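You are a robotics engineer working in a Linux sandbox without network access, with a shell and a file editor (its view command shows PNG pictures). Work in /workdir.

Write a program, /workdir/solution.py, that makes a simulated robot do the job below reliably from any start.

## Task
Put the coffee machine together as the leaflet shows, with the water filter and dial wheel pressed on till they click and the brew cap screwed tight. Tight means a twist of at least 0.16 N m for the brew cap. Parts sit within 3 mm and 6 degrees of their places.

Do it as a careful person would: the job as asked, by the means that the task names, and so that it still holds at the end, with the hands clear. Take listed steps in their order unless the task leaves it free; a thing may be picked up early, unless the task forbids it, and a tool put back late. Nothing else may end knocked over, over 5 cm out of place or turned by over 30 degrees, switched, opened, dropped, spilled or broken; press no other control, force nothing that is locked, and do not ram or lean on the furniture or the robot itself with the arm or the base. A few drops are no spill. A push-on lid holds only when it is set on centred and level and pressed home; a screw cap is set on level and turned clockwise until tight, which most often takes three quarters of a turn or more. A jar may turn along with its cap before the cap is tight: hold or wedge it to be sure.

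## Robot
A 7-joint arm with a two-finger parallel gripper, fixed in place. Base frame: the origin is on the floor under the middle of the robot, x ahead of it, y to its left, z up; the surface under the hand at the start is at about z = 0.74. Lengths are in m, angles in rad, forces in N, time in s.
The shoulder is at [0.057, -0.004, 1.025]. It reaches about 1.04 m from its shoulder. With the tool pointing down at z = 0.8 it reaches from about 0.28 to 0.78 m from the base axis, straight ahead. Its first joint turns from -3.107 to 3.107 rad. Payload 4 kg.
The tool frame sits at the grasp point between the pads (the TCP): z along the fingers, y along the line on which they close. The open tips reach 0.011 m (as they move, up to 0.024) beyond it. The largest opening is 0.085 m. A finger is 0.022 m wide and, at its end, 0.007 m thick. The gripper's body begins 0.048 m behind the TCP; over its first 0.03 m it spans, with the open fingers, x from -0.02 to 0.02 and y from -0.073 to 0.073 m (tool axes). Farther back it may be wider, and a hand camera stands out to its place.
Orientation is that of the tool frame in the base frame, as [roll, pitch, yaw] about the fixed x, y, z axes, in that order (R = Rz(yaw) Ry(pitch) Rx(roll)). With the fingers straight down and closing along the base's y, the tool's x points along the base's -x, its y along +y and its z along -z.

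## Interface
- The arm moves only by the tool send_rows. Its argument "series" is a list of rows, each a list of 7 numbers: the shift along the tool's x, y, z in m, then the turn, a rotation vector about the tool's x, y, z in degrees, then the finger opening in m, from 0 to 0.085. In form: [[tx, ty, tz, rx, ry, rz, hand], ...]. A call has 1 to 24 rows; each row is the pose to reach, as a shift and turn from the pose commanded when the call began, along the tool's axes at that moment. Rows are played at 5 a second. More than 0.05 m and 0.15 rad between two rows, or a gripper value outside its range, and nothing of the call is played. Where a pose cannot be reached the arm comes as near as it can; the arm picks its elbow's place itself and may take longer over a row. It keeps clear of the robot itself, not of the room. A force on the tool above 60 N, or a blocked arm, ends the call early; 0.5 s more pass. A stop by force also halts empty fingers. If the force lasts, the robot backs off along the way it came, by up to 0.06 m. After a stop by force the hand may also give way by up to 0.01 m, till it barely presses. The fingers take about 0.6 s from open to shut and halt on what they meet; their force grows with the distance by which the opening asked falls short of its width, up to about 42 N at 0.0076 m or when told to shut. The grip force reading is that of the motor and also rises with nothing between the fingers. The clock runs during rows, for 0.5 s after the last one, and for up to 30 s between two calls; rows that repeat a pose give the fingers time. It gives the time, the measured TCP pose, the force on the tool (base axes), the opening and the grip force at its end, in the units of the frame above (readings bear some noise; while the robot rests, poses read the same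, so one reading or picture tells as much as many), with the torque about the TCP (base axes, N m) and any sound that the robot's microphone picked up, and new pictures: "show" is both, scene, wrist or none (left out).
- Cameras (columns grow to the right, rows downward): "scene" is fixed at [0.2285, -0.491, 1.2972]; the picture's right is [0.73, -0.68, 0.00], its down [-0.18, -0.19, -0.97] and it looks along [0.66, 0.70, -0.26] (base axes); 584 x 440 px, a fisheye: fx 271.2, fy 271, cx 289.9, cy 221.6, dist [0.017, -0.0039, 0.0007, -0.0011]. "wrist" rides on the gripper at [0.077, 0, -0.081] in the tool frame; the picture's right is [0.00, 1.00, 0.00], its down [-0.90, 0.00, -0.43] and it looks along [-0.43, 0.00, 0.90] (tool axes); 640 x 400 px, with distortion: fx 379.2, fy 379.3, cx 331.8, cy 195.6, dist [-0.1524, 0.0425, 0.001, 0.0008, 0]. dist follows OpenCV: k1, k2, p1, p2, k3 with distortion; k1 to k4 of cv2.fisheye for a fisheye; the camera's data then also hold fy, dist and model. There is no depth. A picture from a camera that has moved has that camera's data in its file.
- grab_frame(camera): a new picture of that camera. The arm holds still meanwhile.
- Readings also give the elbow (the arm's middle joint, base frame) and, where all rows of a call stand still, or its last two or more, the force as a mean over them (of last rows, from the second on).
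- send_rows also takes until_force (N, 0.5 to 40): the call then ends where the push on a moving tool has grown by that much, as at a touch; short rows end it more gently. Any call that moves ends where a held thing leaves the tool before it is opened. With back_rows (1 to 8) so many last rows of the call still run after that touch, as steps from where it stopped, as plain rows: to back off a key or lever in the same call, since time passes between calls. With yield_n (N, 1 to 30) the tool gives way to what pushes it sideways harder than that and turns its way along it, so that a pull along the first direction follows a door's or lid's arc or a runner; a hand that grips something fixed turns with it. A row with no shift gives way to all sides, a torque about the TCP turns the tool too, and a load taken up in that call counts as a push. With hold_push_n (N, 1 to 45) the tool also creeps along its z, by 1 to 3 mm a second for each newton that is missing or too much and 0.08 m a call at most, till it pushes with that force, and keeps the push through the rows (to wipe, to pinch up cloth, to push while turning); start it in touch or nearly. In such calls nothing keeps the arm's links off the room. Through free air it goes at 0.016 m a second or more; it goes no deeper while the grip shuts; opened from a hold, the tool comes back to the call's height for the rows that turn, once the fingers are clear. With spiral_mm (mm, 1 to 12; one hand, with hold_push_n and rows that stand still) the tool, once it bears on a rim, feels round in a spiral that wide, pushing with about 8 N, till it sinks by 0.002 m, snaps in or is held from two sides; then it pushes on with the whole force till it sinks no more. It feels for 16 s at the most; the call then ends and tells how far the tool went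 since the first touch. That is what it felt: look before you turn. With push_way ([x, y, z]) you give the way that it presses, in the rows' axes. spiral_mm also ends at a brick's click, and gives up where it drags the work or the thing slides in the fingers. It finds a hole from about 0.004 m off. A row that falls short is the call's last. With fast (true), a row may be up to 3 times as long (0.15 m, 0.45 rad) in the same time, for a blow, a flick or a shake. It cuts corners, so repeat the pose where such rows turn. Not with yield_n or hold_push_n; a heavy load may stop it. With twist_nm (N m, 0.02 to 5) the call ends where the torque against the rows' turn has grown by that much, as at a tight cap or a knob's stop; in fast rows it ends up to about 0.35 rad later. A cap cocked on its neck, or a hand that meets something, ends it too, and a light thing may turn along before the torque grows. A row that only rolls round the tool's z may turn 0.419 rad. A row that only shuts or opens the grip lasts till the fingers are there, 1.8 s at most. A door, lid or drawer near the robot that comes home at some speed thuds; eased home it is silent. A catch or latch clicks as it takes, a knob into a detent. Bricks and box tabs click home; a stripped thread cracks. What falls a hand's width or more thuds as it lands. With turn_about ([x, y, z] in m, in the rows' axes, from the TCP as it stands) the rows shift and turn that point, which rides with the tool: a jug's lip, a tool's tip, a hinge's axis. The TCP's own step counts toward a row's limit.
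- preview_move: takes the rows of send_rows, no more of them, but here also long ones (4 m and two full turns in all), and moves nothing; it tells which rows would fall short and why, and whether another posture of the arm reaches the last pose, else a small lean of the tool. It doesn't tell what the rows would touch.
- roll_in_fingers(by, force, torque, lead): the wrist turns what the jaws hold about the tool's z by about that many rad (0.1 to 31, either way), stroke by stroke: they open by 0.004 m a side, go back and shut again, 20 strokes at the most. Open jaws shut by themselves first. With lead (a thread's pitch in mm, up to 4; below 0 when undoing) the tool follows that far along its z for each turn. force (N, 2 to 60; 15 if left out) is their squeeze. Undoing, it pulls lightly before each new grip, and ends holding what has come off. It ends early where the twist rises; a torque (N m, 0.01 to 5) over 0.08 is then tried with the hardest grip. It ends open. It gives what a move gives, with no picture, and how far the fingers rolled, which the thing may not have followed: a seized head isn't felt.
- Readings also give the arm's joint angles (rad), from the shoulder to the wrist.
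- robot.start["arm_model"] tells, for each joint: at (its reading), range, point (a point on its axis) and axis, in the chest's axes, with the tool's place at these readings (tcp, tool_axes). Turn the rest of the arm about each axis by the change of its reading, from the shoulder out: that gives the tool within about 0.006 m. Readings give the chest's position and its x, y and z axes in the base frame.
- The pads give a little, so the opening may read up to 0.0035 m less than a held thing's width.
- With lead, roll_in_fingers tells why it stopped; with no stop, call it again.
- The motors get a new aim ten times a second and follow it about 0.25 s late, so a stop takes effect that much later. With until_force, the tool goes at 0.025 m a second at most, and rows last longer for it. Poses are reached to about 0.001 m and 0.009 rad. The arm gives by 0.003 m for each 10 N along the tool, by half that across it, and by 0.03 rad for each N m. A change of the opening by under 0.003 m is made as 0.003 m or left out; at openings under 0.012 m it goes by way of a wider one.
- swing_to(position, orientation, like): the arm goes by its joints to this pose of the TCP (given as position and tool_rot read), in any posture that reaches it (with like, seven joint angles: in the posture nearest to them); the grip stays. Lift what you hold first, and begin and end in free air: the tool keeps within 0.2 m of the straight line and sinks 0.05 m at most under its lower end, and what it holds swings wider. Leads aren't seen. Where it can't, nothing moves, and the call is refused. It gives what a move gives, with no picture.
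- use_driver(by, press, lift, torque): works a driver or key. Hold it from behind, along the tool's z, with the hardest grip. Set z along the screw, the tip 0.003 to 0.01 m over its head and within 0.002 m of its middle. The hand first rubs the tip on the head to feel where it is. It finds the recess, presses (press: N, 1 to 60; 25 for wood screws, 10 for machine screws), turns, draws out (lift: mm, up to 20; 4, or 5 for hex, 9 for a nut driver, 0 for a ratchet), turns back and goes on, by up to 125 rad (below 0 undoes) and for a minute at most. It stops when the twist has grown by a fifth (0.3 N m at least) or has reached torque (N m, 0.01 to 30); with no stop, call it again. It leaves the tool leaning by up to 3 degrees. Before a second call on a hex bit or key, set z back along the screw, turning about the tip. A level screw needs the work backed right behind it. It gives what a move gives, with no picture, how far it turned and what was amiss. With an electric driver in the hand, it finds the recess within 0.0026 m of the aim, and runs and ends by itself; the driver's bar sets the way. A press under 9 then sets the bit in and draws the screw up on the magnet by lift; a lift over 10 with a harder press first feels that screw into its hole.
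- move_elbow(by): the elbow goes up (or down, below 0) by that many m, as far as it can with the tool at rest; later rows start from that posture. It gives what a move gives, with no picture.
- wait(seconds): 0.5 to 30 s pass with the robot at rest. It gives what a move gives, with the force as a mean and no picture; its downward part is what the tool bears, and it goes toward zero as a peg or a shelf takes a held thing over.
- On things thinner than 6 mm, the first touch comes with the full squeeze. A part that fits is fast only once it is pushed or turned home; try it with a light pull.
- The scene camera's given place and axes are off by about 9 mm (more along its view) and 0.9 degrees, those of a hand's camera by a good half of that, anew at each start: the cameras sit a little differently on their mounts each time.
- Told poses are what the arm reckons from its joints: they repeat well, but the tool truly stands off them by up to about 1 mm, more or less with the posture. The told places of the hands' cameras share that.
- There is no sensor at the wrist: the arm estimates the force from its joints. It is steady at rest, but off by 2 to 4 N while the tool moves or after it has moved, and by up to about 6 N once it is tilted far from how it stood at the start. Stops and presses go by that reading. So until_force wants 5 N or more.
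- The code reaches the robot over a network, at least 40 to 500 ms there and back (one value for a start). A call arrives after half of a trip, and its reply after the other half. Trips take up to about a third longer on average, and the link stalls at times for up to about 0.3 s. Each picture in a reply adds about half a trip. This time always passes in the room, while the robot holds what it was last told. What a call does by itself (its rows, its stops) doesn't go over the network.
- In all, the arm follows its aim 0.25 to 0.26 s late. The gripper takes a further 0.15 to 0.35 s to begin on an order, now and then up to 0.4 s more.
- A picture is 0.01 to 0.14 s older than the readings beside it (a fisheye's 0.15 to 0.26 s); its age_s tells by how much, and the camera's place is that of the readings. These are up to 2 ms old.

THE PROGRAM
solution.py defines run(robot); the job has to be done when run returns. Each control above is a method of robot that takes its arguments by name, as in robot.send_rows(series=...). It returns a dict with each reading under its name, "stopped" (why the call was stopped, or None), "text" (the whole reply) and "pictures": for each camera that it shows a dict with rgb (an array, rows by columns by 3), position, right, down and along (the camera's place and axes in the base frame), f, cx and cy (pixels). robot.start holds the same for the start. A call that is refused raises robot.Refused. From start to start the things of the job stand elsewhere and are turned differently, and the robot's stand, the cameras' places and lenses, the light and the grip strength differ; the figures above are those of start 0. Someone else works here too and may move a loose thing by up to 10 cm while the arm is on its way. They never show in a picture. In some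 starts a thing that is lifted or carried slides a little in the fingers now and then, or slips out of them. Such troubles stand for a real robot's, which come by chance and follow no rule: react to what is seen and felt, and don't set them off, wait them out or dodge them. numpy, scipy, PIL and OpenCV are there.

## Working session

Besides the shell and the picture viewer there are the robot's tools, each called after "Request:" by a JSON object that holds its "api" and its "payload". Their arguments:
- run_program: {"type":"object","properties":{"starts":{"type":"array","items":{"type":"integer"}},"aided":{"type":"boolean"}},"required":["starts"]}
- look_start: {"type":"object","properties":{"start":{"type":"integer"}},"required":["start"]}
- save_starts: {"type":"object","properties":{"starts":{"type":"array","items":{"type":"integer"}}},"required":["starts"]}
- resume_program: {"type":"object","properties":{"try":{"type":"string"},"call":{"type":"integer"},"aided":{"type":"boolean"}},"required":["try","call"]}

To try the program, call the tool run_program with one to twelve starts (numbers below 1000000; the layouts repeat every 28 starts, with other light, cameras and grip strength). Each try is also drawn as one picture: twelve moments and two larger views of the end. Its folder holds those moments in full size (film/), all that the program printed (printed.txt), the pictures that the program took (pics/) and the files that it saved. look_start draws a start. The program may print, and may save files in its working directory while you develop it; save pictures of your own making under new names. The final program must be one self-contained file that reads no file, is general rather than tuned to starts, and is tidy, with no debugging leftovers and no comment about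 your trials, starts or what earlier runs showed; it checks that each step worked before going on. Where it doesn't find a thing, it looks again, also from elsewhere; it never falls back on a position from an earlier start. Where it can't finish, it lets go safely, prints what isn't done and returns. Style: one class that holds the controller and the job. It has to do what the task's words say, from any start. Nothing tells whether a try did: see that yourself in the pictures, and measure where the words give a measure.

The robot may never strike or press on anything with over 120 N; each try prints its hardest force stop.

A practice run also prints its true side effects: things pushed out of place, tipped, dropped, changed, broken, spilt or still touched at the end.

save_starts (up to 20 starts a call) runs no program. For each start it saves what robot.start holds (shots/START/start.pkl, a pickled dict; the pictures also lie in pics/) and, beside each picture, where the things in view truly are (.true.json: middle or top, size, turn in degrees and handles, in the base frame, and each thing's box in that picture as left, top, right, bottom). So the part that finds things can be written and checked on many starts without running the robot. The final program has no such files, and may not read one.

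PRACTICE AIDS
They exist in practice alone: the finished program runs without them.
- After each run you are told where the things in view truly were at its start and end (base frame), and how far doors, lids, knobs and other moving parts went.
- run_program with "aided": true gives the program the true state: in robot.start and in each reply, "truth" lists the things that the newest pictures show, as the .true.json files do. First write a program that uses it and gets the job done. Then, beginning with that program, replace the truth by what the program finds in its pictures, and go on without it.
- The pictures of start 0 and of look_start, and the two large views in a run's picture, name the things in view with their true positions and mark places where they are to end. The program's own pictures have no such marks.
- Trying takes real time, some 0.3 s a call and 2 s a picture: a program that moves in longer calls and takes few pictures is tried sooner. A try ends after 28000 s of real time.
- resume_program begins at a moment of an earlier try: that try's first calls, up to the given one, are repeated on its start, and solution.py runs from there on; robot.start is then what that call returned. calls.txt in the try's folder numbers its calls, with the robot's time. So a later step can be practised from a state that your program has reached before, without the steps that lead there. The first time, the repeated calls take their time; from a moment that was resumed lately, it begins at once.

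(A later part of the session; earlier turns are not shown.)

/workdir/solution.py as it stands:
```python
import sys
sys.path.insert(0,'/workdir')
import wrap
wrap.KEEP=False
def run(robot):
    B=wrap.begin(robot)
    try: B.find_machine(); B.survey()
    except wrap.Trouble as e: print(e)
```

Request:
{"api": "run_program", "payload": {"starts": [600,222,45,330,344,338,51,87317,318,816626], "aided": true}}

```text
start 600: the program ran to its end; ended at 67 s after 36 calls; force stops 0; side effects: none; picture: runs/041_start600/film.png
truly, at the start (base frame, m): coffee machine middle [0.479, 0.367, 0.811], turned -145.0 degrees; capsule bin middle [0.004, 0.613, 0.762], turned -114.0 degrees; drip cup middle [0.41, 0.622, 0.756], turned 150.0 degrees; drip grid middle [0.112, 0.67, 0.747], turned -100.0 degrees; water tank middle [0.634, 0.116, 0.797], turned -168.0 degrees; tank lid middle [0.739, 0.368, 0.752], turned 122.0 degrees; brew chamber middle [0.248, 0.737, 0.764], turned 36.0 degrees; coffee capsule middle [0.235, 0.433, 0.755], turned -178.0 degrees; coffee spout middle [0.29, 0.262, 0.756], turned -13.0 degrees; water filter middle [0.661, 0.233, 0.758], turned 138.0 degrees; brew cap middle [0.248, 0.618, 0.766], turned -69.0 degrees; dial wheel middle [0.482, 0.108, 0.749], turned -61.0 degrees
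truly, at the end (base frame, m): coffee machine middle [0.479, 0.367, 0.811], turned -145.0 degrees; capsule bin middle [0.004, 0.613, 0.762], turned -114.0 degrees; drip cup middle [0.41, 0.622, 0.756], turned 150.0 degrees; drip grid middle [0.112, 0.67, 0.747], turned -100.0 degrees; water tank middle [0.634, 0.116, 0.797], turned -168.0 degrees; tank lid middle [0.739, 0.368, 0.752], turned 122.0 degrees; brew chamber middle [0.248, 0.737, 0.764], turned 36.0 degrees; coffee capsule middle [0.235, 0.433, 0.755], turned -178.0 degrees; coffee spout middle [0.29, 0.262, 0.756], turned -13.0 degrees; water filter middle [0.661, 0.233, 0.758], turned 138.0 degrees; brew cap middle [0.248, 0.618, 0.766], turned -69.0 degrees; dial wheel middle [0.482, 0.108, 0.749], turned -61.0 degrees

start 222: the program ran to its end; ended at 69 s after 36 calls; force stops 0; side effects: none; picture: runs/041_start222/film.png
truly, at the start (base frame, m): coffee machine middle [0.446, 0.393, 0.811], turned -43.0 degrees; capsule bin middle [0.362, 0.615, 0.762], turned 141.0 degrees; drip cup middle [0.143, 0.7, 0.756], turned 126.0 degrees; drip grid middle [0.032, 0.59, 0.747], turned -35.0 degrees; water tank middle [0.48, 0.154, 0.797], turned 52.0 degrees; tank lid middle [0.624, 0.187, 0.752], turned 27.0 degrees; brew chamber middle [0.116, 0.509, 0.764], turned 148.0 degrees; coffee capsule middle [0.294, 0.707, 0.755], turned -92.0 degrees; coffee spout middle [0.645, 0.33, 0.756], turned -98.0 degrees; water filter middle [0.563, 0.518, 0.758], turned -34.0 degrees; brew cap middle [0.205, 0.578, 0.766], turned -161.0 degrees; dial wheel middle [0.731, 0.269, 0.749], turned 99.0 degrees
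truly, at the end (base frame, m): coffee machine middle [0.446, 0.393, 0.811], turned -43.0 degrees; drip cup middle [0.143, 0.7, 0.756], turned 126.0 degrees; drip grid middle [0.032, 0.59, 0.747], turned -35.0 degrees; tank lid middle [0.624, 0.187, 0.752], turned 27.0 degrees; brew chamber middle [0.116, 0.509, 0.764], turned 148.0 degrees; coffee spout middle [0.645, 0.33, 0.756], turned -98.0 degrees; brew cap middle [0.205, 0.578, 0.766], turned -161.0 degrees; dial wheel middle [0.731, 0.269, 0.749], turned 99.0 degrees

start 45: the program ran to its end; ended at 83 s after 35 calls; force stops 0; side effects: none; picture: runs/041_start45/film.png
truly, at the start (base frame, m): coffee machine middle [0.465, -0.098, 0.811], turned -86.0 degrees; capsule bin middle [0.41, 0.354, 0.762], turned -176.0 degrees; drip cup middle [0.479, 0.14, 0.756], turned 89.0 degrees; drip grid middle [0.625, 0.227, 0.747], turned -164.0 degrees; water tank middle [0.672, -0.146, 0.797], turned 100.0 degrees; tank lid middle [0.544, -0.453, 0.752], turned -22.0 degrees; brew chamber middle [0.392, 0.258, 0.764], turned 44.0 degrees; coffee capsule middle [0.668, 0.323, 0.755], turned 152.0 degrees; coffee spout middle [0.385, -0.359, 0.756], turned 15.0 degrees; water filter middle [0.717, -0.26, 0.758], turned 150.0 degrees; dial wheel middle [0.473, -0.327, 0.749], turned 93.0 degrees
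truly, at the end (base frame, m): coffee machine middle [0.465, -0.098, 0.811], turned -86.0 degrees; capsule bin middle [0.41, 0.354, 0.762], turned -176.0 degrees; drip cup middle [0.479, 0.14, 0.756], turned 89.0 degrees; drip grid middle [0.625, 0.227, 0.747], turned -164.0 degrees; water tank middle [0.672, -0.146, 0.797], turned 100.0 degrees; tank lid middle [0.544, -0.453, 0.752], turned -22.0 degrees; brew chamber middle [0.392, 0.258, 0.764], turned 44.0 degrees; coffee capsule middle [0.668, 0.323, 0.755], turned 152.0 degrees; coffee spout middle [0.385, -0.359, 0.756], turned 15.0 degrees; water filter middle [0.717, -0.26, 0.758], turned 150.0 degrees; brew cap middle [0.614, 0.084, 0.766], turned 155.0 degrees; dial wheel middle [0.473, -0.327, 0.749], turned 93.0 degrees

start 330: the program ran to its end; ended at 68 s after 35 calls; force stops 0; side effects: none; picture: runs/041_start330/film.png
truly, at the start (base frame, m): coffee machine middle [0.449, -0.008, 0.811], turned -86.0 degrees; capsule bin middle [0.388, 0.188, 0.762], turned -162.0 degrees; drip cup middle [0.358, 0.501, 0.756], turned -49.0 degrees; drip grid middle [0.341, 0.302, 0.747], turned -159.0 degrees; water tank middle [0.757, -0.059, 0.797], turned -89.0 degrees; tank lid middle [0.584, -0.246, 0.752], turned 111.0 degrees; brew chamber middle [0.502, 0.163, 0.764], turned 79.0 degrees; coffee capsule middle [0.279, 0.134, 0.755], turned 90.0 degrees; coffee spout middle [0.636, -0.023, 0.756], turned -20.0 degrees; water filter middle [0.329, -0.206, 0.758], turned -176.0 degrees; brew cap middle [0.473, 0.35, 0.766], turned 63.0 degrees; dial wheel middle [0.301, -0.27, 0.749], turned -52.0 degrees
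truly, at the end (base frame, m): coffee machine middle [0.449, -0.008, 0.811], turned -86.0 degrees; capsule bin middle [0.388, 0.188, 0.762], turned -162.0 degrees; drip cup middle [0.358, 0.501, 0.756], turned -49.0 degrees; drip grid middle [0.341, 0.302, 0.747], turned -159.0 degrees; water tank middle [0.757, -0.059, 0.797], turned -89.0 degrees; tank lid middle [0.584, -0.246, 0.752], turned 111.0 degrees; brew chamber middle [0.502, 0.163, 0.764], turned 79.0 degrees; coffee capsule middle [0.279, 0.134, 0.755], turned 90.0 degrees; coffee spout middle [0.636, -0.023, 0.756], turned -20.0 degrees; brew cap middle [0.473, 0.35, 0.766], turned 63.0 degrees

start 344: the program ran to its end; ended at 66 s after 35 calls; force stops 0; side effects: none; picture: runs/041_start344/film.png
truly, at the start (base frame, m): coffee machine middle [0.535, 0.138, 0.811], turned 10.0 degrees; capsule bin middle [0.316, 0.38, 0.762], turned -151.0 degrees; drip cup middle [0.339, 0.19, 0.756], turned -42.0 degrees; drip grid middle [0.416, 0.38, 0.747], turned -170.0 degrees; water tank middle [0.296, -0.02, 0.797], turned 18.0 degrees; tank lid middle [0.534, -0.071, 0.752], turned 27.0 degrees; brew chamber middle [0.605, 0.491, 0.764], turned 77.0 degrees; coffee capsule middle [0.359, 0.469, 0.755], turned -54.0 degrees; coffee spout middle [0.654, -0.049, 0.756], turned -127.0 degrees; water filter middle [0.527, -0.2, 0.758], turned -120.0 degrees; brew cap middle [0.556, 0.348, 0.766], turned -132.0 degrees; dial wheel middle [0.368, -0.136, 0.749], turned 11.0 degrees
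truly, at the end (base frame, m): coffee machine middle [0.535, 0.138, 0.811], turned 10.0 degrees; capsule bin middle [0.316, 0.38, 0.762], turned -151.0 degrees; drip cup middle [0.339, 0.19, 0.756], turned -42.0 degrees; drip grid middle [0.416, 0.38, 0.747], turned -170.0 degrees; water tank middle [0.296, -0.02, 0.797], turned 18.0 degrees; tank lid middle [0.534, -0.071, 0.752], turned 27.0 degrees; brew chamber middle [0.605, 0.491, 0.764], turned 77.0 degrees; coffee capsule middle [0.359, 0.469, 0.755], turned -54.0 degrees; coffee spout middle [0.654, -0.049, 0.756], turned -127.0 degrees; water filter middle [0.527, -0.2, 0.758], turned -120.0 degrees; brew cap middle [0.556, 0.348, 0.766], turned -132.0 degrees; dial wheel middle [0.368, -0.136, 0.749], turned 11.0 degrees

start 338: the program ran to its end; ended at 74 s after 35 calls; force stops 0; side effects: none; picture: runs/041_start338/film.png
truly, at the start (base frame, m): coffee machine middle [0.463, -0.083, 0.811], turned -90.0 degrees; capsule bin middle [0.346, 0.097, 0.762], turned 118.0 degrees; drip cup middle [0.611, 0.341, 0.756], turned -16.0 degrees; drip grid middle [0.388, 0.228, 0.747], turned -20.0 degrees; water tank middle [0.599, -0.312, 0.797], turned -5.0 degrees; tank lid middle [0.58, -0.417, 0.752], turned 150.0 degrees; brew chamber middle [0.692, -0.053, 0.764], turned 136.0 degrees; coffee capsule middle [0.31, 0.273, 0.755], turned 119.0 degrees; coffee spout middle [0.306, -0.105, 0.756], turned 14.0 degrees; water filter middle [0.632, -0.18, 0.758], turned -96.0 degrees; brew cap middle [0.554, 0.16, 0.766], turned 59.0 degrees; dial wheel middle [0.337, -0.334, 0.749], turned -116.0 degrees
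truly, at the end (base frame, m): coffee machine middle [0.463, -0.083, 0.811], turned -90.0 degrees; capsule bin middle [0.346, 0.097, 0.762], turned 118.0 degrees; drip cup middle [0.611, 0.341, 0.756], turned -16.0 degrees; drip grid middle [0.388, 0.228, 0.747], turned -20.0 degrees; water tank middle [0.599, -0.312, 0.797], turned -5.0 degrees; tank lid middle [0.58, -0.417, 0.752], turned 150.0 degrees; coffee capsule middle [0.31, 0.273, 0.755], turned 119.0 degrees; coffee spout middle [0.306, -0.105, 0.756], turned 14.0 degrees; water filter middle [0.632, -0.18, 0.758], turned -96.0 degrees; brew cap middle [0.554, 0.16, 0.766], turned 59.0 degrees; dial wheel middle [0.337, -0.334, 0.749], turned -116.0 degrees

start 51: the program ran to its end; ended at 83 s after 35 calls; force stops 0; side effects: none; picture: runs/041_start51/film.png
truly, at the start (base frame, m): coffee machine middle [0.434, -0.047, 0.811], turned -7.0 degrees; capsule bin middle [0.661, 0.289, 0.762], turned -45.0 degrees; drip cup middle [0.547, 0.269, 0.756], turned -21.0 degrees; drip grid middle [0.636, 0.419, 0.747], turned -170.0 degrees; water tank middle [0.731, -0.018, 0.797], turned 170.0 degrees; tank lid middle [0.551, -0.412, 0.752], turned -68.0 degrees; brew chamber middle [0.342, 0.268, 0.764], turned -38.0 degrees; coffee capsule middle [0.325, 0.418, 0.755], turned 117.0 degrees; coffee spout middle [0.553, -0.277, 0.756], turned 99.0 degrees; water filter middle [0.404, -0.283, 0.758], turned -6.0 degrees; brew cap middle [0.575, 0.147, 0.766], turned 153.0 degrees; dial wheel middle [0.569, -0.222, 0.749], turned 0.0 degrees
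truly, at the end (base frame, m): coffee machine middle [0.434, -0.047, 0.811], turned -7.0 degrees; capsule bin middle [0.661, 0.289, 0.762], turned -45.0 degrees; drip cup middle [0.547, 0.269, 0.756], turned -21.0 degrees; drip grid middle [0.636, 0.419, 0.747], turned -170.0 degrees; water tank middle [0.731, -0.018, 0.797], turned 170.0 degrees; brew chamber middle [0.342, 0.268, 0.764], turned -38.0 degrees; coffee capsule middle [0.325, 0.418, 0.755], turned 117.0 degrees; brew cap middle [0.575, 0.147, 0.766], turned 153.0 degrees

start 87317: the program ran to its end; ended at 76 s after 39 calls; force stops 0; side effects: none; picture: runs/041_start87317/film.png
truly, at the start (base frame, m): coffee machine middle [0.437, 0.273, 0.811], turned 130.0 degrees; capsule bin middle [0.16, 0.401, 0.762], turned -87.0 degrees; drip cup middle [0.318, 0.427, 0.756], turned -29.0 degrees; drip grid middle [0.241, 0.597, 0.747], turned -134.0 degrees; water tank middle [0.607, 0.153, 0.797], turned 138.0 degrees; tank lid middle [0.728, 0.032, 0.752], turned -69.0 degrees; brew chamber middle [0.198, 0.734, 0.764], turned -147.0 degrees; coffee capsule middle [0.163, 0.521, 0.755], turned 159.0 degrees; coffee spout middle [0.798, 0.229, 0.756], turned 7.0 degrees; water filter middle [0.634, 0.367, 0.758], turned 174.0 degrees; brew cap middle [0.237, 0.477, 0.766], turned 118.0 degrees; dial wheel middle [0.554, 0.037, 0.749], turned 151.0 degrees
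truly, at the end (base frame, m): coffee machine middle [0.437, 0.273, 0.811], turned 130.0 degrees; capsule bin middle [0.16, 0.401, 0.762], turned -87.0 degrees; drip cup middle [0.318, 0.427, 0.756], turned -29.0 degrees; drip grid middle [0.241, 0.597, 0.747], turned -134.0 degrees; water tank middle [0.607, 0.153, 0.797], turned 138.0 degrees; tank lid middle [0.728, 0.032, 0.752], turned -69.0 degrees; brew chamber middle [0.198, 0.734, 0.764], turned -147.0 degrees; coffee capsule middle [0.163, 0.521, 0.755], turned 159.0 degrees; coffee spout middle [0.798, 0.229, 0.756], turned 7.0 degrees; water filter middle [0.634, 0.367, 0.758], turned 174.0 degrees; brew cap middle [0.237, 0.477, 0.766], turned 118.0 degrees; dial wheel middle [0.554, 0.037, 0.749], turned 151.0 degrees

start 318: the program ran to its end; ended at 68 s after 35 calls; force stops 0; side effects: none; picture: runs/041_start318/film.png
truly, at the start (base frame, m): coffee machine middle [0.379, 0.365, 0.811], turned -46.0 degrees; capsule bin middle [0.356, 0.631, 0.762], turned -73.0 degrees; drip cup middle [0.239, 0.58, 0.756], turned -171.0 degrees; drip grid middle [0.457, 0.556, 0.747], turned 162.0 degrees; water tank middle [0.603, 0.428, 0.797], turned 69.0 degrees; tank lid middle [0.537, 0.259, 0.752], turned 162.0 degrees; brew chamber middle [0.006, 0.754, 0.764], turned -40.0 degrees; coffee capsule middle [0.128, 0.713, 0.755], turned 135.0 degrees; coffee spout middle [0.726, 0.182, 0.756], turned -16.0 degrees; water filter middle [0.622, 0.176, 0.758], turned -140.0 degrees; brew cap middle [0.186, 0.472, 0.766], turned -122.0 degrees; dial wheel middle [0.536, 0.132, 0.749], turned -122.0 degrees
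truly, at the end (base frame, m): coffee machine middle [0.379, 0.365, 0.811], turned -46.0 degrees; capsule bin middle [0.356, 0.631, 0.762], turned -73.0 degrees; drip cup middle [0.239, 0.58, 0.756], turned -171.0 degrees; drip grid middle [0.457, 0.556, 0.747], turned 162.0 degrees; water tank middle [0.603, 0.428, 0.797], turned 69.0 degrees; tank lid middle [0.537, 0.259, 0.752], turned 162.0 degrees; brew chamber middle [0.006, 0.754, 0.764], turned -40.0 degrees; coffee capsule middle [0.128, 0.713, 0.755], turned 135.0 degrees; coffee spout middle [0.726, 0.182, 0.756], turned -16.0 degrees; water filter middle [0.622, 0.176, 0.758], turned -140.0 degrees; brew cap middle [0.186, 0.472, 0.766], turned -122.0 degrees; dial wheel middle [0.536, 0.132, 0.749], turned -122.0 degrees

start 816626: the program ran to its end; ended at 70 s after 35 calls; force stops 0; side effects: none; picture: runs/041_start816626/film.png
truly, at the start (base frame, m): coffee machine middle [0.693, -0.17, 0.811], turned -22.0 degrees; capsule bin middle [0.358, 0.227, 0.762], turned 136.0 degrees; drip cup middle [0.603, 0.138, 0.756], turned -121.0 degrees; drip grid middle [0.354, 0.349, 0.747], turned -115.0 degrees; water tank middle [0.396, -0.378, 0.797], turned 118.0 degrees; tank lid middle [0.438, -0.496, 0.752], turned -43.0 degrees; brew chamber middle [0.475, 0.009, 0.764], turned -3.0 degrees; coffee capsule middle [0.356, 0.055, 0.755], turned 159.0 degrees; coffee spout middle [0.442, -0.058, 0.756], turned 116.0 degrees; water filter middle [0.558, -0.437, 0.758], turned -102.0 degrees; brew cap middle [0.482, 0.131, 0.766], turned -72.0 degrees; dial wheel middle [0.463, -0.154, 0.749], turned 75.0 degrees
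truly, at the end (base frame, m): coffee machine middle [0.693, -0.17, 0.811], turned -22.0 degrees; capsule bin middle [0.358, 0.227, 0.762], turned 136.0 degrees; drip cup middle [0.603, 0.138, 0.756], turned -121.0 degrees; drip grid middle [0.354, 0.349, 0.747], turned -115.0 degrees; water tank middle [0.396, -0.378, 0.797], turned 118.0 degrees; tank lid middle [0.438, -0.496, 0.752], turned -43.0 degrees; brew chamber middle [0.475, 0.009, 0.764], turned -3.0 degrees; coffee capsule middle [0.356, 0.055, 0.755], turned 159.0 degrees; coffee spout middle [0.442, -0.058, 0.756], turned 116.0 degrees; water filter middle [0.558, -0.437, 0.758], turned -102.0 degrees; brew cap middle [0.482, 0.131, 0.766], turned -72.0 degrees; dial wheel middle [0.463, -0.154, 0.749], turned 75.0 degrees
```

```bash
cd /workdir; for d in runs/041_*; do echo "== $d $(cat $d/printed.txt | head -3)"; cut -c1-190 $d/log.txt; done; rm -rf src_v12; cp -r src src_v12; cp sol.py solution.py; cp sol.py solution_v12.py
```

```text
== runs/041_start222 
  19    33 machine [445.5 391.6 740.0][0.0 0.0 -42.9] err [0.6 -1.4 0.0][0.0 0.0 0.1] mount [2.0 7.1 -1.3][0.2 -0.0 -0.1]
  36    68 survey missing []
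== runs/041_start318 
  18    31 machine [379.1 364.1 740.0][0.0 0.0 -46.6] err [0.7 -0.6 0.0][0.0 0.0 -0.6] mount [-0.5 -3.7 1.3][0.3 -0.1 0.6]
  35    67 survey missing []
== runs/041_start330 
  18    32 machine [448.1 -9.0 740.0][0.0 0.0 -86.8] err [0.9 -1.0 0.0][0.0 0.0 -0.8] mount [-0.1 -8.8 4.5][0.3 0.5 0.2]
  35    68 survey missing []
== runs/041_start338 
  18    35 machine [461.5 -82.9 740.0][-0.0 -0.0 -90.4] err [-0.1 -1.5 0.0][0.0 0.0 -0.4] mount [-0.0 2.7 -5.7][-0.6 -0.0 -0.5]
  35    74 survey missing []
== runs/041_start344 
  18    32 machine [534.7 138.7 740.0][0.0 0.0 9.9] err [-0.2 0.8 0.0][0.0 0.0 -0.1] mount [2.5 4.5 -0.1][-0.1 0.7 -0.3]
  35    66 survey missing []
== runs/041_start45 
  18    40 machine [465.1 -99.8 740.0][0.0 0.0 -85.7] err [1.8 -0.0 0.0][0.0 0.0 0.3] mount [2.0 1.1 -10.3][-0.0 -0.0 -0.0]
  35    82 survey missing []
== runs/041_start51 
  18    44 machine [435.2 -46.6 740.0][0.0 0.0 -6.4] err [1.1 0.5 0.0][0.0 0.0 0.6] mount [-5.4 -4.5 -0.4][-0.0 0.4 -0.2]
  35    82 survey missing []
== runs/041_start600 
  19    31 machine [479.2 366.0 740.0][-0.0 -0.0 -145.4] err [0.5 0.9 0.0][0.0 0.0 -0.4] mount [-2.3 -2.8 5.2][0.4 0.3 -0.1]
  36    66 survey missing []
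== runs/041_start816626 
  18    37 machine [693.9 -171.5 740.0][0.0 0.0 -21.7] err [1.4 -1.1 0.0][0.0 0.0 0.3] mount [3.0 -4.2 16.1][-0.6 -0.5 -0.7]
  35    70 survey missing []
== runs/041_start87317 
  22    40 machine [436.2 273.1 740.0][0.0 0.0 130.4] err [0.6 0.6 0.0][0.0 0.0 0.4] mount [-4.4 4.3 5.1][0.4 0.1 -0.6]
  39    76 survey missing []
```

Request:
{"api": "run_program", "payload": {"starts": [704,733,762,791,821,850,881,910,940,969]}}

```text
start 704: the program ran to its end; ended at 1202 s after 483 calls; force stops 0; side effects: none; picture: runs/042_start704/film.png
truly, at the start (base frame, m): coffee machine middle [0.428, 0.418, 0.811], turned 45.0 degrees; capsule bin middle [0.139, 0.412, 0.762], turned -84.0 degrees; drip cup middle [0.289, 0.658, 0.756], turned -170.0 degrees; drip grid middle [0.095, 0.758, 0.747], turned 78.0 degrees; water tank middle [0.725, 0.426, 0.797], turned 109.0 degrees; tank lid middle [0.454, 0.187, 0.752], turned -39.0 degrees; brew chamber middle [0.191, 0.537, 0.764], turned 135.0 degrees; coffee capsule middle [0.047, 0.647, 0.755], turned 72.0 degrees; coffee spout middle [0.555, 0.278, 0.756], turned 179.0 degrees; water filter middle [0.626, 0.224, 0.758], turned 171.0 degrees; brew cap middle [0.041, 0.508, 0.766], turned -162.0 degrees; dial wheel middle [0.673, 0.119, 0.749], turned 0.0 degrees
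truly, at the end (base frame, m): coffee machine middle [0.428, 0.418, 0.811], turned 45.0 degrees; drip grid middle [0.44, 0.333, 0.78], turned -134.0 degrees; water tank middle [0.419, 0.51, 0.804], turned -134.0 degrees; tank lid middle [0.419, 0.51, 0.868], turned -134.0 degrees; coffee spout middle [0.415, 0.357, 0.874], turned 45.0 degrees; water filter middle [0.419, 0.51, 0.801], turned 142.0 degrees; brew cap middle [0.342, 0.43, 0.901], turned 63.0 degrees; dial wheel middle [0.512, 0.423, 0.78], turned 167.0 degrees
water tank: it is no longer where it was
The coffee machine is put together.

start 733: the program ran to its end; ended at 977 s after 452 calls; force stops 0; side effects: none; picture: runs/042_start733/film.png
truly, at the start (base frame, m): coffee machine middle [0.447, -0.087, 0.811], turned -90.0 degrees; capsule bin middle [0.313, 0.179, 0.762], turned 59.0 degrees; drip cup middle [0.443, 0.098, 0.756], turned 27.0 degrees; drip grid middle [0.387, 0.352, 0.747], turned 93.0 degrees; water tank middle [0.343, -0.296, 0.797], turned 41.0 degrees; tank lid middle [0.416, -0.477, 0.752], turned -117.0 degrees; brew chamber middle [0.441, 0.223, 0.764], turned -179.0 degrees; coffee capsule middle [0.571, 0.259, 0.755], turned -133.0 degrees; coffee spout middle [0.587, -0.357, 0.756], turned -68.0 degrees; water filter middle [0.557, -0.261, 0.758], turned 44.0 degrees; brew cap middle [0.586, 0.159, 0.766], turned -22.0 degrees; dial wheel middle [0.307, -0.383, 0.749], turned -29.0 degrees
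truly, at the end (base frame, m): coffee machine middle [0.447, -0.087, 0.811], turned -90.0 degrees; capsule bin middle [0.456, -0.035, 0.79], turned -90.0 degrees; drip cup middle [0.38, -0.035, 0.763], turned 90.0 degrees; drip grid middle [0.38, -0.035, 0.78], turned -90.0 degrees; water tank middle [0.519, -0.146, 0.804], turned -90.0 degrees; tank lid middle [0.519, -0.145, 0.868], turned -90.0 degrees; coffee spout middle [0.414, -0.035, 0.874], turned -90.0 degrees; water filter middle [0.519, -0.146, 0.801], turned 0.0 degrees; brew cap middle [0.517, -0.035, 0.901], turned 160.0 degrees; dial wheel middle [0.391, -0.15, 0.78], turned 165.0 degrees
drip grid: it is no longer where it was
The coffee machine is put together.

start 762: the program ran to its end; ended at 1015 s after 458 calls; force stops 0; side effects: none; picture: runs/042_start762/film.png
truly, at the start (base frame, m): coffee machine middle [0.693, -0.17, 0.811], turned -22.0 degrees; capsule bin middle [0.358, 0.227, 0.762], turned 136.0 degrees; drip cup middle [0.603, 0.138, 0.756], turned -121.0 degrees; drip grid middle [0.354, 0.349, 0.747], turned -115.0 degrees; water tank middle [0.396, -0.378, 0.797], turned 118.0 degrees; tank lid middle [0.438, -0.496, 0.752], turned -43.0 degrees; brew chamber middle [0.475, 0.009, 0.764], turned -3.0 degrees; coffee capsule middle [0.356, 0.055, 0.755], turned 159.0 degrees; coffee spout middle [0.442, -0.058, 0.756], turned 116.0 degrees; water filter middle [0.558, -0.437, 0.758], turned -102.0 degrees; brew cap middle [0.482, 0.131, 0.766], turned -72.0 degrees; dial wheel middle [0.463, -0.154, 0.749], turned 75.0 degrees
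truly, at the end (base frame, m): coffee machine middle [0.693, -0.17, 0.811], turned -22.0 degrees; capsule bin middle [0.648, -0.142, 0.79], turned -22.0 degrees; drip cup middle [0.62, -0.213, 0.763], turned -22.0 degrees; drip grid middle [0.62, -0.212, 0.78], turned 158.0 degrees; water tank middle [0.775, -0.125, 0.804], turned 158.0 degrees; tank lid middle [0.774, -0.126, 0.868], turned -22.0 degrees; coffee spout middle [0.633, -0.181, 0.874], turned -22.0 degrees; water filter middle [0.775, -0.125, 0.801], turned 143.0 degrees; brew cap middle [0.672, -0.085, 0.901], turned -3.0 degrees; dial wheel middle [0.73, -0.245, 0.78], turned -36.0 degrees
drip grid: it is no longer where it was
The coffee machine is put together.

start 791: the program ran to its end; ended at 1298 s after 538 calls; force stops 0; side effects: none; picture: runs/042_start791/film.png
truly, at the start (base frame, m): coffee machine middle [0.4, 0.4, 0.811], turned -35.0 degrees; capsule bin middle [0.071, 0.603, 0.762], turned 89.0 degrees; drip cup middle [0.212, 0.493, 0.756], turned -143.0 degrees; drip grid middle [0.311, 0.625, 0.747], turned -58.0 degrees; water tank middle [0.697, 0.129, 0.797], turned -10.0 degrees; tank lid middle [0.523, 0.053, 0.752], turned -124.0 degrees; brew chamber middle [0.015, 0.745, 0.764], turned -124.0 degrees; coffee capsule middle [0.136, 0.436, 0.755], turned 168.0 degrees; coffee spout middle [0.458, 0.192, 0.756], turned -53.0 degrees; water filter middle [0.619, 0.298, 0.758], turned -171.0 degrees; brew cap middle [0.168, 0.798, 0.766], turned 126.0 degrees; dial wheel middle [0.28, 0.247, 0.749], turned 76.0 degrees
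truly, at the end (base frame, m): coffee machine middle [0.401, 0.4, 0.811], turned -35.0 degrees; drip cup middle [0.32, 0.375, 0.763], turned -35.0 degrees; drip grid middle [0.32, 0.375, 0.78], turned 145.0 degrees; water tank middle [0.491, 0.425, 0.804], turned -35.0 degrees; tank lid middle [0.491, 0.425, 0.868], turned 145.0 degrees; coffee spout middle [0.339, 0.402, 0.875], turned -35.0 degrees; water filter middle [0.491, 0.425, 0.801], turned -138.0 degrees; brew cap middle [0.398, 0.487, 0.901], turned -10.0 degrees; dial wheel middle [0.42, 0.318, 0.78], turned -167.0 degrees; leaflet middle [0.486, 0.788, 0.873], turned -43.0 degrees
capsule bin: it has slid in the fingers
water filter: it slipped out of the fingers
The coffee machine is put together.

start 821: the program ran to its end; ended at 949 s after 458 calls; force stops 0; side effects: none; picture: runs/042_start821/film.png
truly, at the start (base frame, m): coffee machine middle [0.537, 0.051, 0.811], turned -97.0 degrees; capsule bin middle [0.424, 0.442, 0.762], turned 126.0 degrees; drip cup middle [0.378, 0.253, 0.756], turned 153.0 degrees; drip grid middle [0.548, 0.322, 0.747], turned -20.0 degrees; water tank middle [0.689, -0.173, 0.797], turned -114.0 degrees; tank lid middle [0.499, -0.188, 0.752], turned -71.0 degrees; brew chamber middle [0.329, 0.404, 0.764], turned -178.0 degrees; coffee capsule middle [0.585, 0.231, 0.755], turned 142.0 degrees; coffee spout middle [0.33, -0.155, 0.756], turned 146.0 degrees; water filter middle [0.622, -0.301, 0.758], turned -161.0 degrees; brew cap middle [0.543, 0.485, 0.766], turned 76.0 degrees; dial wheel middle [0.468, -0.311, 0.749], turned 179.0 degrees
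truly, at the end (base frame, m): coffee machine middle [0.536, 0.051, 0.811], turned -98.0 degrees; capsule bin middle [0.552, 0.101, 0.79], turned -98.0 degrees; drip cup middle [0.477, 0.111, 0.763], turned -97.0 degrees; drip grid middle [0.477, 0.111, 0.78], turned 82.0 degrees; water tank middle [0.6, -0.017, 0.804], turned 82.0 degrees; tank lid middle [0.599, -0.018, 0.868], turned -98.0 degrees; coffee spout middle [0.51, 0.107, 0.874], turned -97.0 degrees; water filter middle [0.6, -0.017, 0.801], turned -9.0 degrees; brew cap middle [0.613, 0.093, 0.901], turned 102.0 degrees; dial wheel middle [0.472, -0.004, 0.78], turned 170.0 degrees; leaflet middle [0.764, 0.419, 0.873], turned -79.0 degrees
drip cup: it is no longer where it was
The coffee machine is put together.

start 850: the program ran to its end; ended at 1182 s after 486 calls; force stops 0; side effects: none; picture: runs/042_start850/film.png
truly, at the start (base frame, m): coffee machine middle [0.379, 0.365, 0.811], turned -46.0 degrees; capsule bin middle [0.356, 0.631, 0.762], turned -73.0 degrees; drip cup middle [0.239, 0.58, 0.756], turned -171.0 degrees; drip grid middle [0.457, 0.556, 0.747], turned 162.0 degrees; water tank middle [0.603, 0.429, 0.797], turned 69.0 degrees; tank lid middle [0.537, 0.259, 0.752], turned 162.0 degrees; brew chamber middle [0.006, 0.754, 0.764], turned -40.0 degrees; coffee capsule middle [0.128, 0.713, 0.755], turned 135.0 degrees; coffee spout middle [0.726, 0.183, 0.756], turned -16.0 degrees; water filter middle [0.622, 0.176, 0.758], turned -140.0 degrees; brew cap middle [0.186, 0.472, 0.766], turned -122.0 degrees; dial wheel middle [0.536, 0.132, 0.749], turned -122.0 degrees
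truly, at the end (base frame, m): coffee machine middle [0.379, 0.365, 0.811], turned -46.0 degrees; capsule bin middle [0.35, 0.409, 0.79], turned -46.0 degrees; drip cup middle [0.294, 0.356, 0.763], turned -47.0 degrees; drip grid middle [0.295, 0.356, 0.78], turned -47.0 degrees; water tank middle [0.472, 0.372, 0.804], turned 133.0 degrees; tank lid middle [0.472, 0.371, 0.868], turned -47.0 degrees; coffee spout middle [0.318, 0.38, 0.874], turned -46.0 degrees; water filter middle [0.472, 0.372, 0.801], turned -135.0 degrees; brew cap middle [0.394, 0.451, 0.901], turned -33.0 degrees; dial wheel middle [0.382, 0.281, 0.78], turned -79.0 degrees
drip cup: it slipped out of the fingers
coffee spout: it slipped out of the fingers
The coffee machine is put together.

start 881: the program ran to its end; ended at 1809 s after 826 calls; force stops 0; side effects: none; picture: runs/042_start881/film.png
truly, at the start (base frame, m): coffee machine middle [0.437, 0.272, 0.811], turned 130.0 degrees; capsule bin middle [0.16, 0.401, 0.762], turned -87.0 degrees; drip cup middle [0.318, 0.427, 0.756], turned -29.0 degrees; drip grid middle [0.241, 0.596, 0.747], turned -134.0 degrees; water tank middle [0.607, 0.153, 0.797], turned 138.0 degrees; tank lid middle [0.728, 0.032, 0.752], turned -69.0 degrees; brew chamber middle [0.198, 0.734, 0.764], turned -147.0 degrees; coffee capsule middle [0.163, 0.521, 0.755], turned 159.0 degrees; coffee spout middle [0.798, 0.229, 0.756], turned 7.0 degrees; water filter middle [0.634, 0.367, 0.758], turned 174.0 degrees; brew cap middle [0.237, 0.477, 0.766], turned 118.0 degrees; dial wheel middle [0.554, 0.037, 0.749], turned 151.0 degrees
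truly, at the end (base frame, m): coffee machine middle [0.436, 0.271, 0.811], turned 130.0 degrees; capsule bin middle [0.462, 0.226, 0.79], turned 130.0 degrees; drip cup middle [0.521, 0.275, 0.763], turned -50.0 degrees; drip grid middle [0.521, 0.276, 0.78], turned 130.0 degrees; water tank middle [0.342, 0.27, 0.804], turned -50.0 degrees; tank lid middle [0.342, 0.27, 0.868], turned 130.0 degrees; coffee spout middle [0.494, 0.253, 0.874], turned 130.0 degrees; water filter middle [0.342, 0.27, 0.801], turned 39.0 degrees; brew cap middle [0.415, 0.186, 0.901], turned 157.0 degrees; dial wheel middle [0.438, 0.356, 0.78], turned -5.0 degrees
drip cup: it is no longer where it was
drip grid: the machine has moved
brew chamber: it has slid in the fingers
brew chamber: it slipped out of the fingers
brew chamber: it has slid in the fingers
brew chamber: it slipped out of the fingers
coffee capsule: it has slid in the fingers
coffee capsule: it has slid in the fingers
coffee capsule: it slipped out of the fingers
coffee capsule: it has slid in the fingers
The coffee machine is put together.

start 910: the program ran to its end; ended at 912 s after 416 calls; force stops 0; side effects: none; picture: runs/042_start910/film.png
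truly, at the start (base frame, m): coffee machine middle [0.479, -0.1, 0.811], turned -93.0 degrees; capsule bin middle [0.659, 0.253, 0.762], turned 78.0 degrees; drip cup middle [0.573, 0.076, 0.756], turned 110.0 degrees; drip grid middle [0.383, 0.193, 0.747], turned 148.0 degrees; water tank middle [0.564, -0.352, 0.797], turned -142.0 degrees; tank lid middle [0.64, -0.475, 0.752], turned 116.0 degrees; brew chamber middle [0.532, 0.212, 0.764], turned -104.0 degrees; coffee capsule middle [0.575, 0.4, 0.755], turned -7.0 degrees; coffee spout middle [0.701, -0.131, 0.756], turned 12.0 degrees; water filter middle [0.71, -0.257, 0.758], turned -154.0 degrees; brew cap middle [0.41, 0.321, 0.766], turned 67.0 degrees; dial wheel middle [0.391, -0.424, 0.749], turned 107.0 degrees
truly, at the end (base frame, m): coffee machine middle [0.479, -0.1, 0.811], turned -93.0 degrees; capsule bin middle [0.491, -0.048, 0.79], turned -93.0 degrees; drip cup middle [0.414, -0.044, 0.763], turned -93.0 degrees; drip grid middle [0.414, -0.044, 0.78], turned -93.0 degrees; water tank middle [0.547, -0.164, 0.804], turned 87.0 degrees; tank lid middle [0.546, -0.164, 0.868], turned -93.0 degrees; coffee spout middle [0.449, -0.046, 0.874], turned -94.0 degrees; water filter middle [0.547, -0.164, 0.801], turned -2.0 degrees; brew cap middle [0.552, -0.052, 0.901], turned -158.0 degrees; dial wheel middle [0.419, -0.16, 0.78], turned 102.0 degrees
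The coffee machine is put together.

start 940: the program ran to its end; ended at 1096 s after 487 calls; force stops 0; side effects: none; picture: runs/042_start940/film.png
truly, at the start (base frame, m): coffee machine middle [0.506, 0.031, 0.811], turned -174.0 degrees; capsule bin middle [0.374, 0.218, 0.762], turned 107.0 degrees; drip cup middle [0.445, 0.32, 0.756], turned 77.0 degrees; drip grid middle [0.41, 0.45, 0.747], turned 152.0 degrees; water tank middle [0.52, -0.175, 0.797], turned -48.0 degrees; tank lid middle [0.435, -0.321, 0.752], turned -150.0 degrees; brew chamber middle [0.558, 0.253, 0.764], turned 97.0 degrees; coffee capsule middle [0.36, 0.304, 0.755], turned -78.0 degrees; coffee spout middle [0.327, -0.103, 0.756], turned 143.0 degrees; water filter middle [0.701, -0.206, 0.758], turned -140.0 degrees; brew cap middle [0.573, 0.363, 0.766], turned 179.0 degrees; dial wheel middle [0.633, -0.311, 0.749], turned -135.0 degrees
truly, at the end (base frame, m): coffee machine middle [0.507, 0.031, 0.811], turned -174.0 degrees; drip cup middle [0.552, 0.103, 0.763], turned -174.0 degrees; drip grid middle [0.552, 0.103, 0.78], turned -174.0 degrees; water tank middle [0.455, -0.046, 0.804], turned 6.0 degrees; tank lid middle [0.456, -0.045, 0.868], turned -174.0 degrees; coffee spout middle [0.556, 0.069, 0.875], turned -175.0 degrees; water filter middle [0.455, -0.046, 0.801], turned -91.0 degrees; brew cap middle [0.565, -0.033, 0.901], turned -147.0 degrees; dial wheel middle [0.438, 0.08, 0.78], turned 156.0 degrees; leaflet middle [0.813, 0.391, 0.873], turned -92.0 degrees
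dial wheel: it has slid in the fingers
coffee capsule: it is no longer where it was
The coffee machine is put together.

start 969: the program ran to its end; ended at 1350 s after 590 calls; force stops 0; side effects: none; picture: runs/042_start969/film.png
truly, at the start (base frame, m): coffee machine middle [0.465, -0.099, 0.811], turned -86.0 degrees; capsule bin middle [0.41, 0.354, 0.762], turned -176.0 degrees; drip cup middle [0.479, 0.14, 0.756], turned 89.0 degrees; drip grid middle [0.625, 0.227, 0.747], turned -164.0 degrees; water tank middle [0.671, -0.146, 0.797], turned 100.0 degrees; tank lid middle [0.544, -0.453, 0.752], turned -22.0 degrees; brew chamber middle [0.392, 0.258, 0.764], turned 44.0 degrees; coffee capsule middle [0.668, 0.323, 0.755], turned 152.0 degrees; coffee spout middle [0.385, -0.359, 0.756], turned 15.0 degrees; water filter middle [0.717, -0.26, 0.758], turned 150.0 degrees; brew cap middle [0.615, 0.084, 0.766], turned 155.0 degrees; dial wheel middle [0.473, -0.327, 0.749], turned 93.0 degrees
truly, at the end (base frame, m): coffee machine middle [0.465, -0.098, 0.811], turned -86.0 degrees; capsule bin middle [0.47, -0.046, 0.79], turned -86.0 degrees; drip cup middle [0.393, -0.052, 0.763], turned 95.0 degrees; drip grid middle [0.394, -0.052, 0.78], turned -85.0 degrees; water tank middle [0.541, -0.152, 0.804], turned -86.0 degrees; tank lid middle [0.541, -0.152, 0.868], turned -85.0 degrees; coffee spout middle [0.427, -0.049, 0.874], turned -86.0 degrees; water filter middle [0.541, -0.152, 0.801], turned -175.0 degrees; brew cap middle [0.53, -0.041, 0.901], turned 55.0 degrees; dial wheel middle [0.414, -0.165, 0.78], turned 104.0 degrees
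capsule bin: it has slid in the fingers
capsule bin: it slipped out of the fingers
drip cup: it slipped out of the fingers
brew chamber: it is no longer where it was
coffee spout: it has slid in the fingers
The coffee machine is put together.
```

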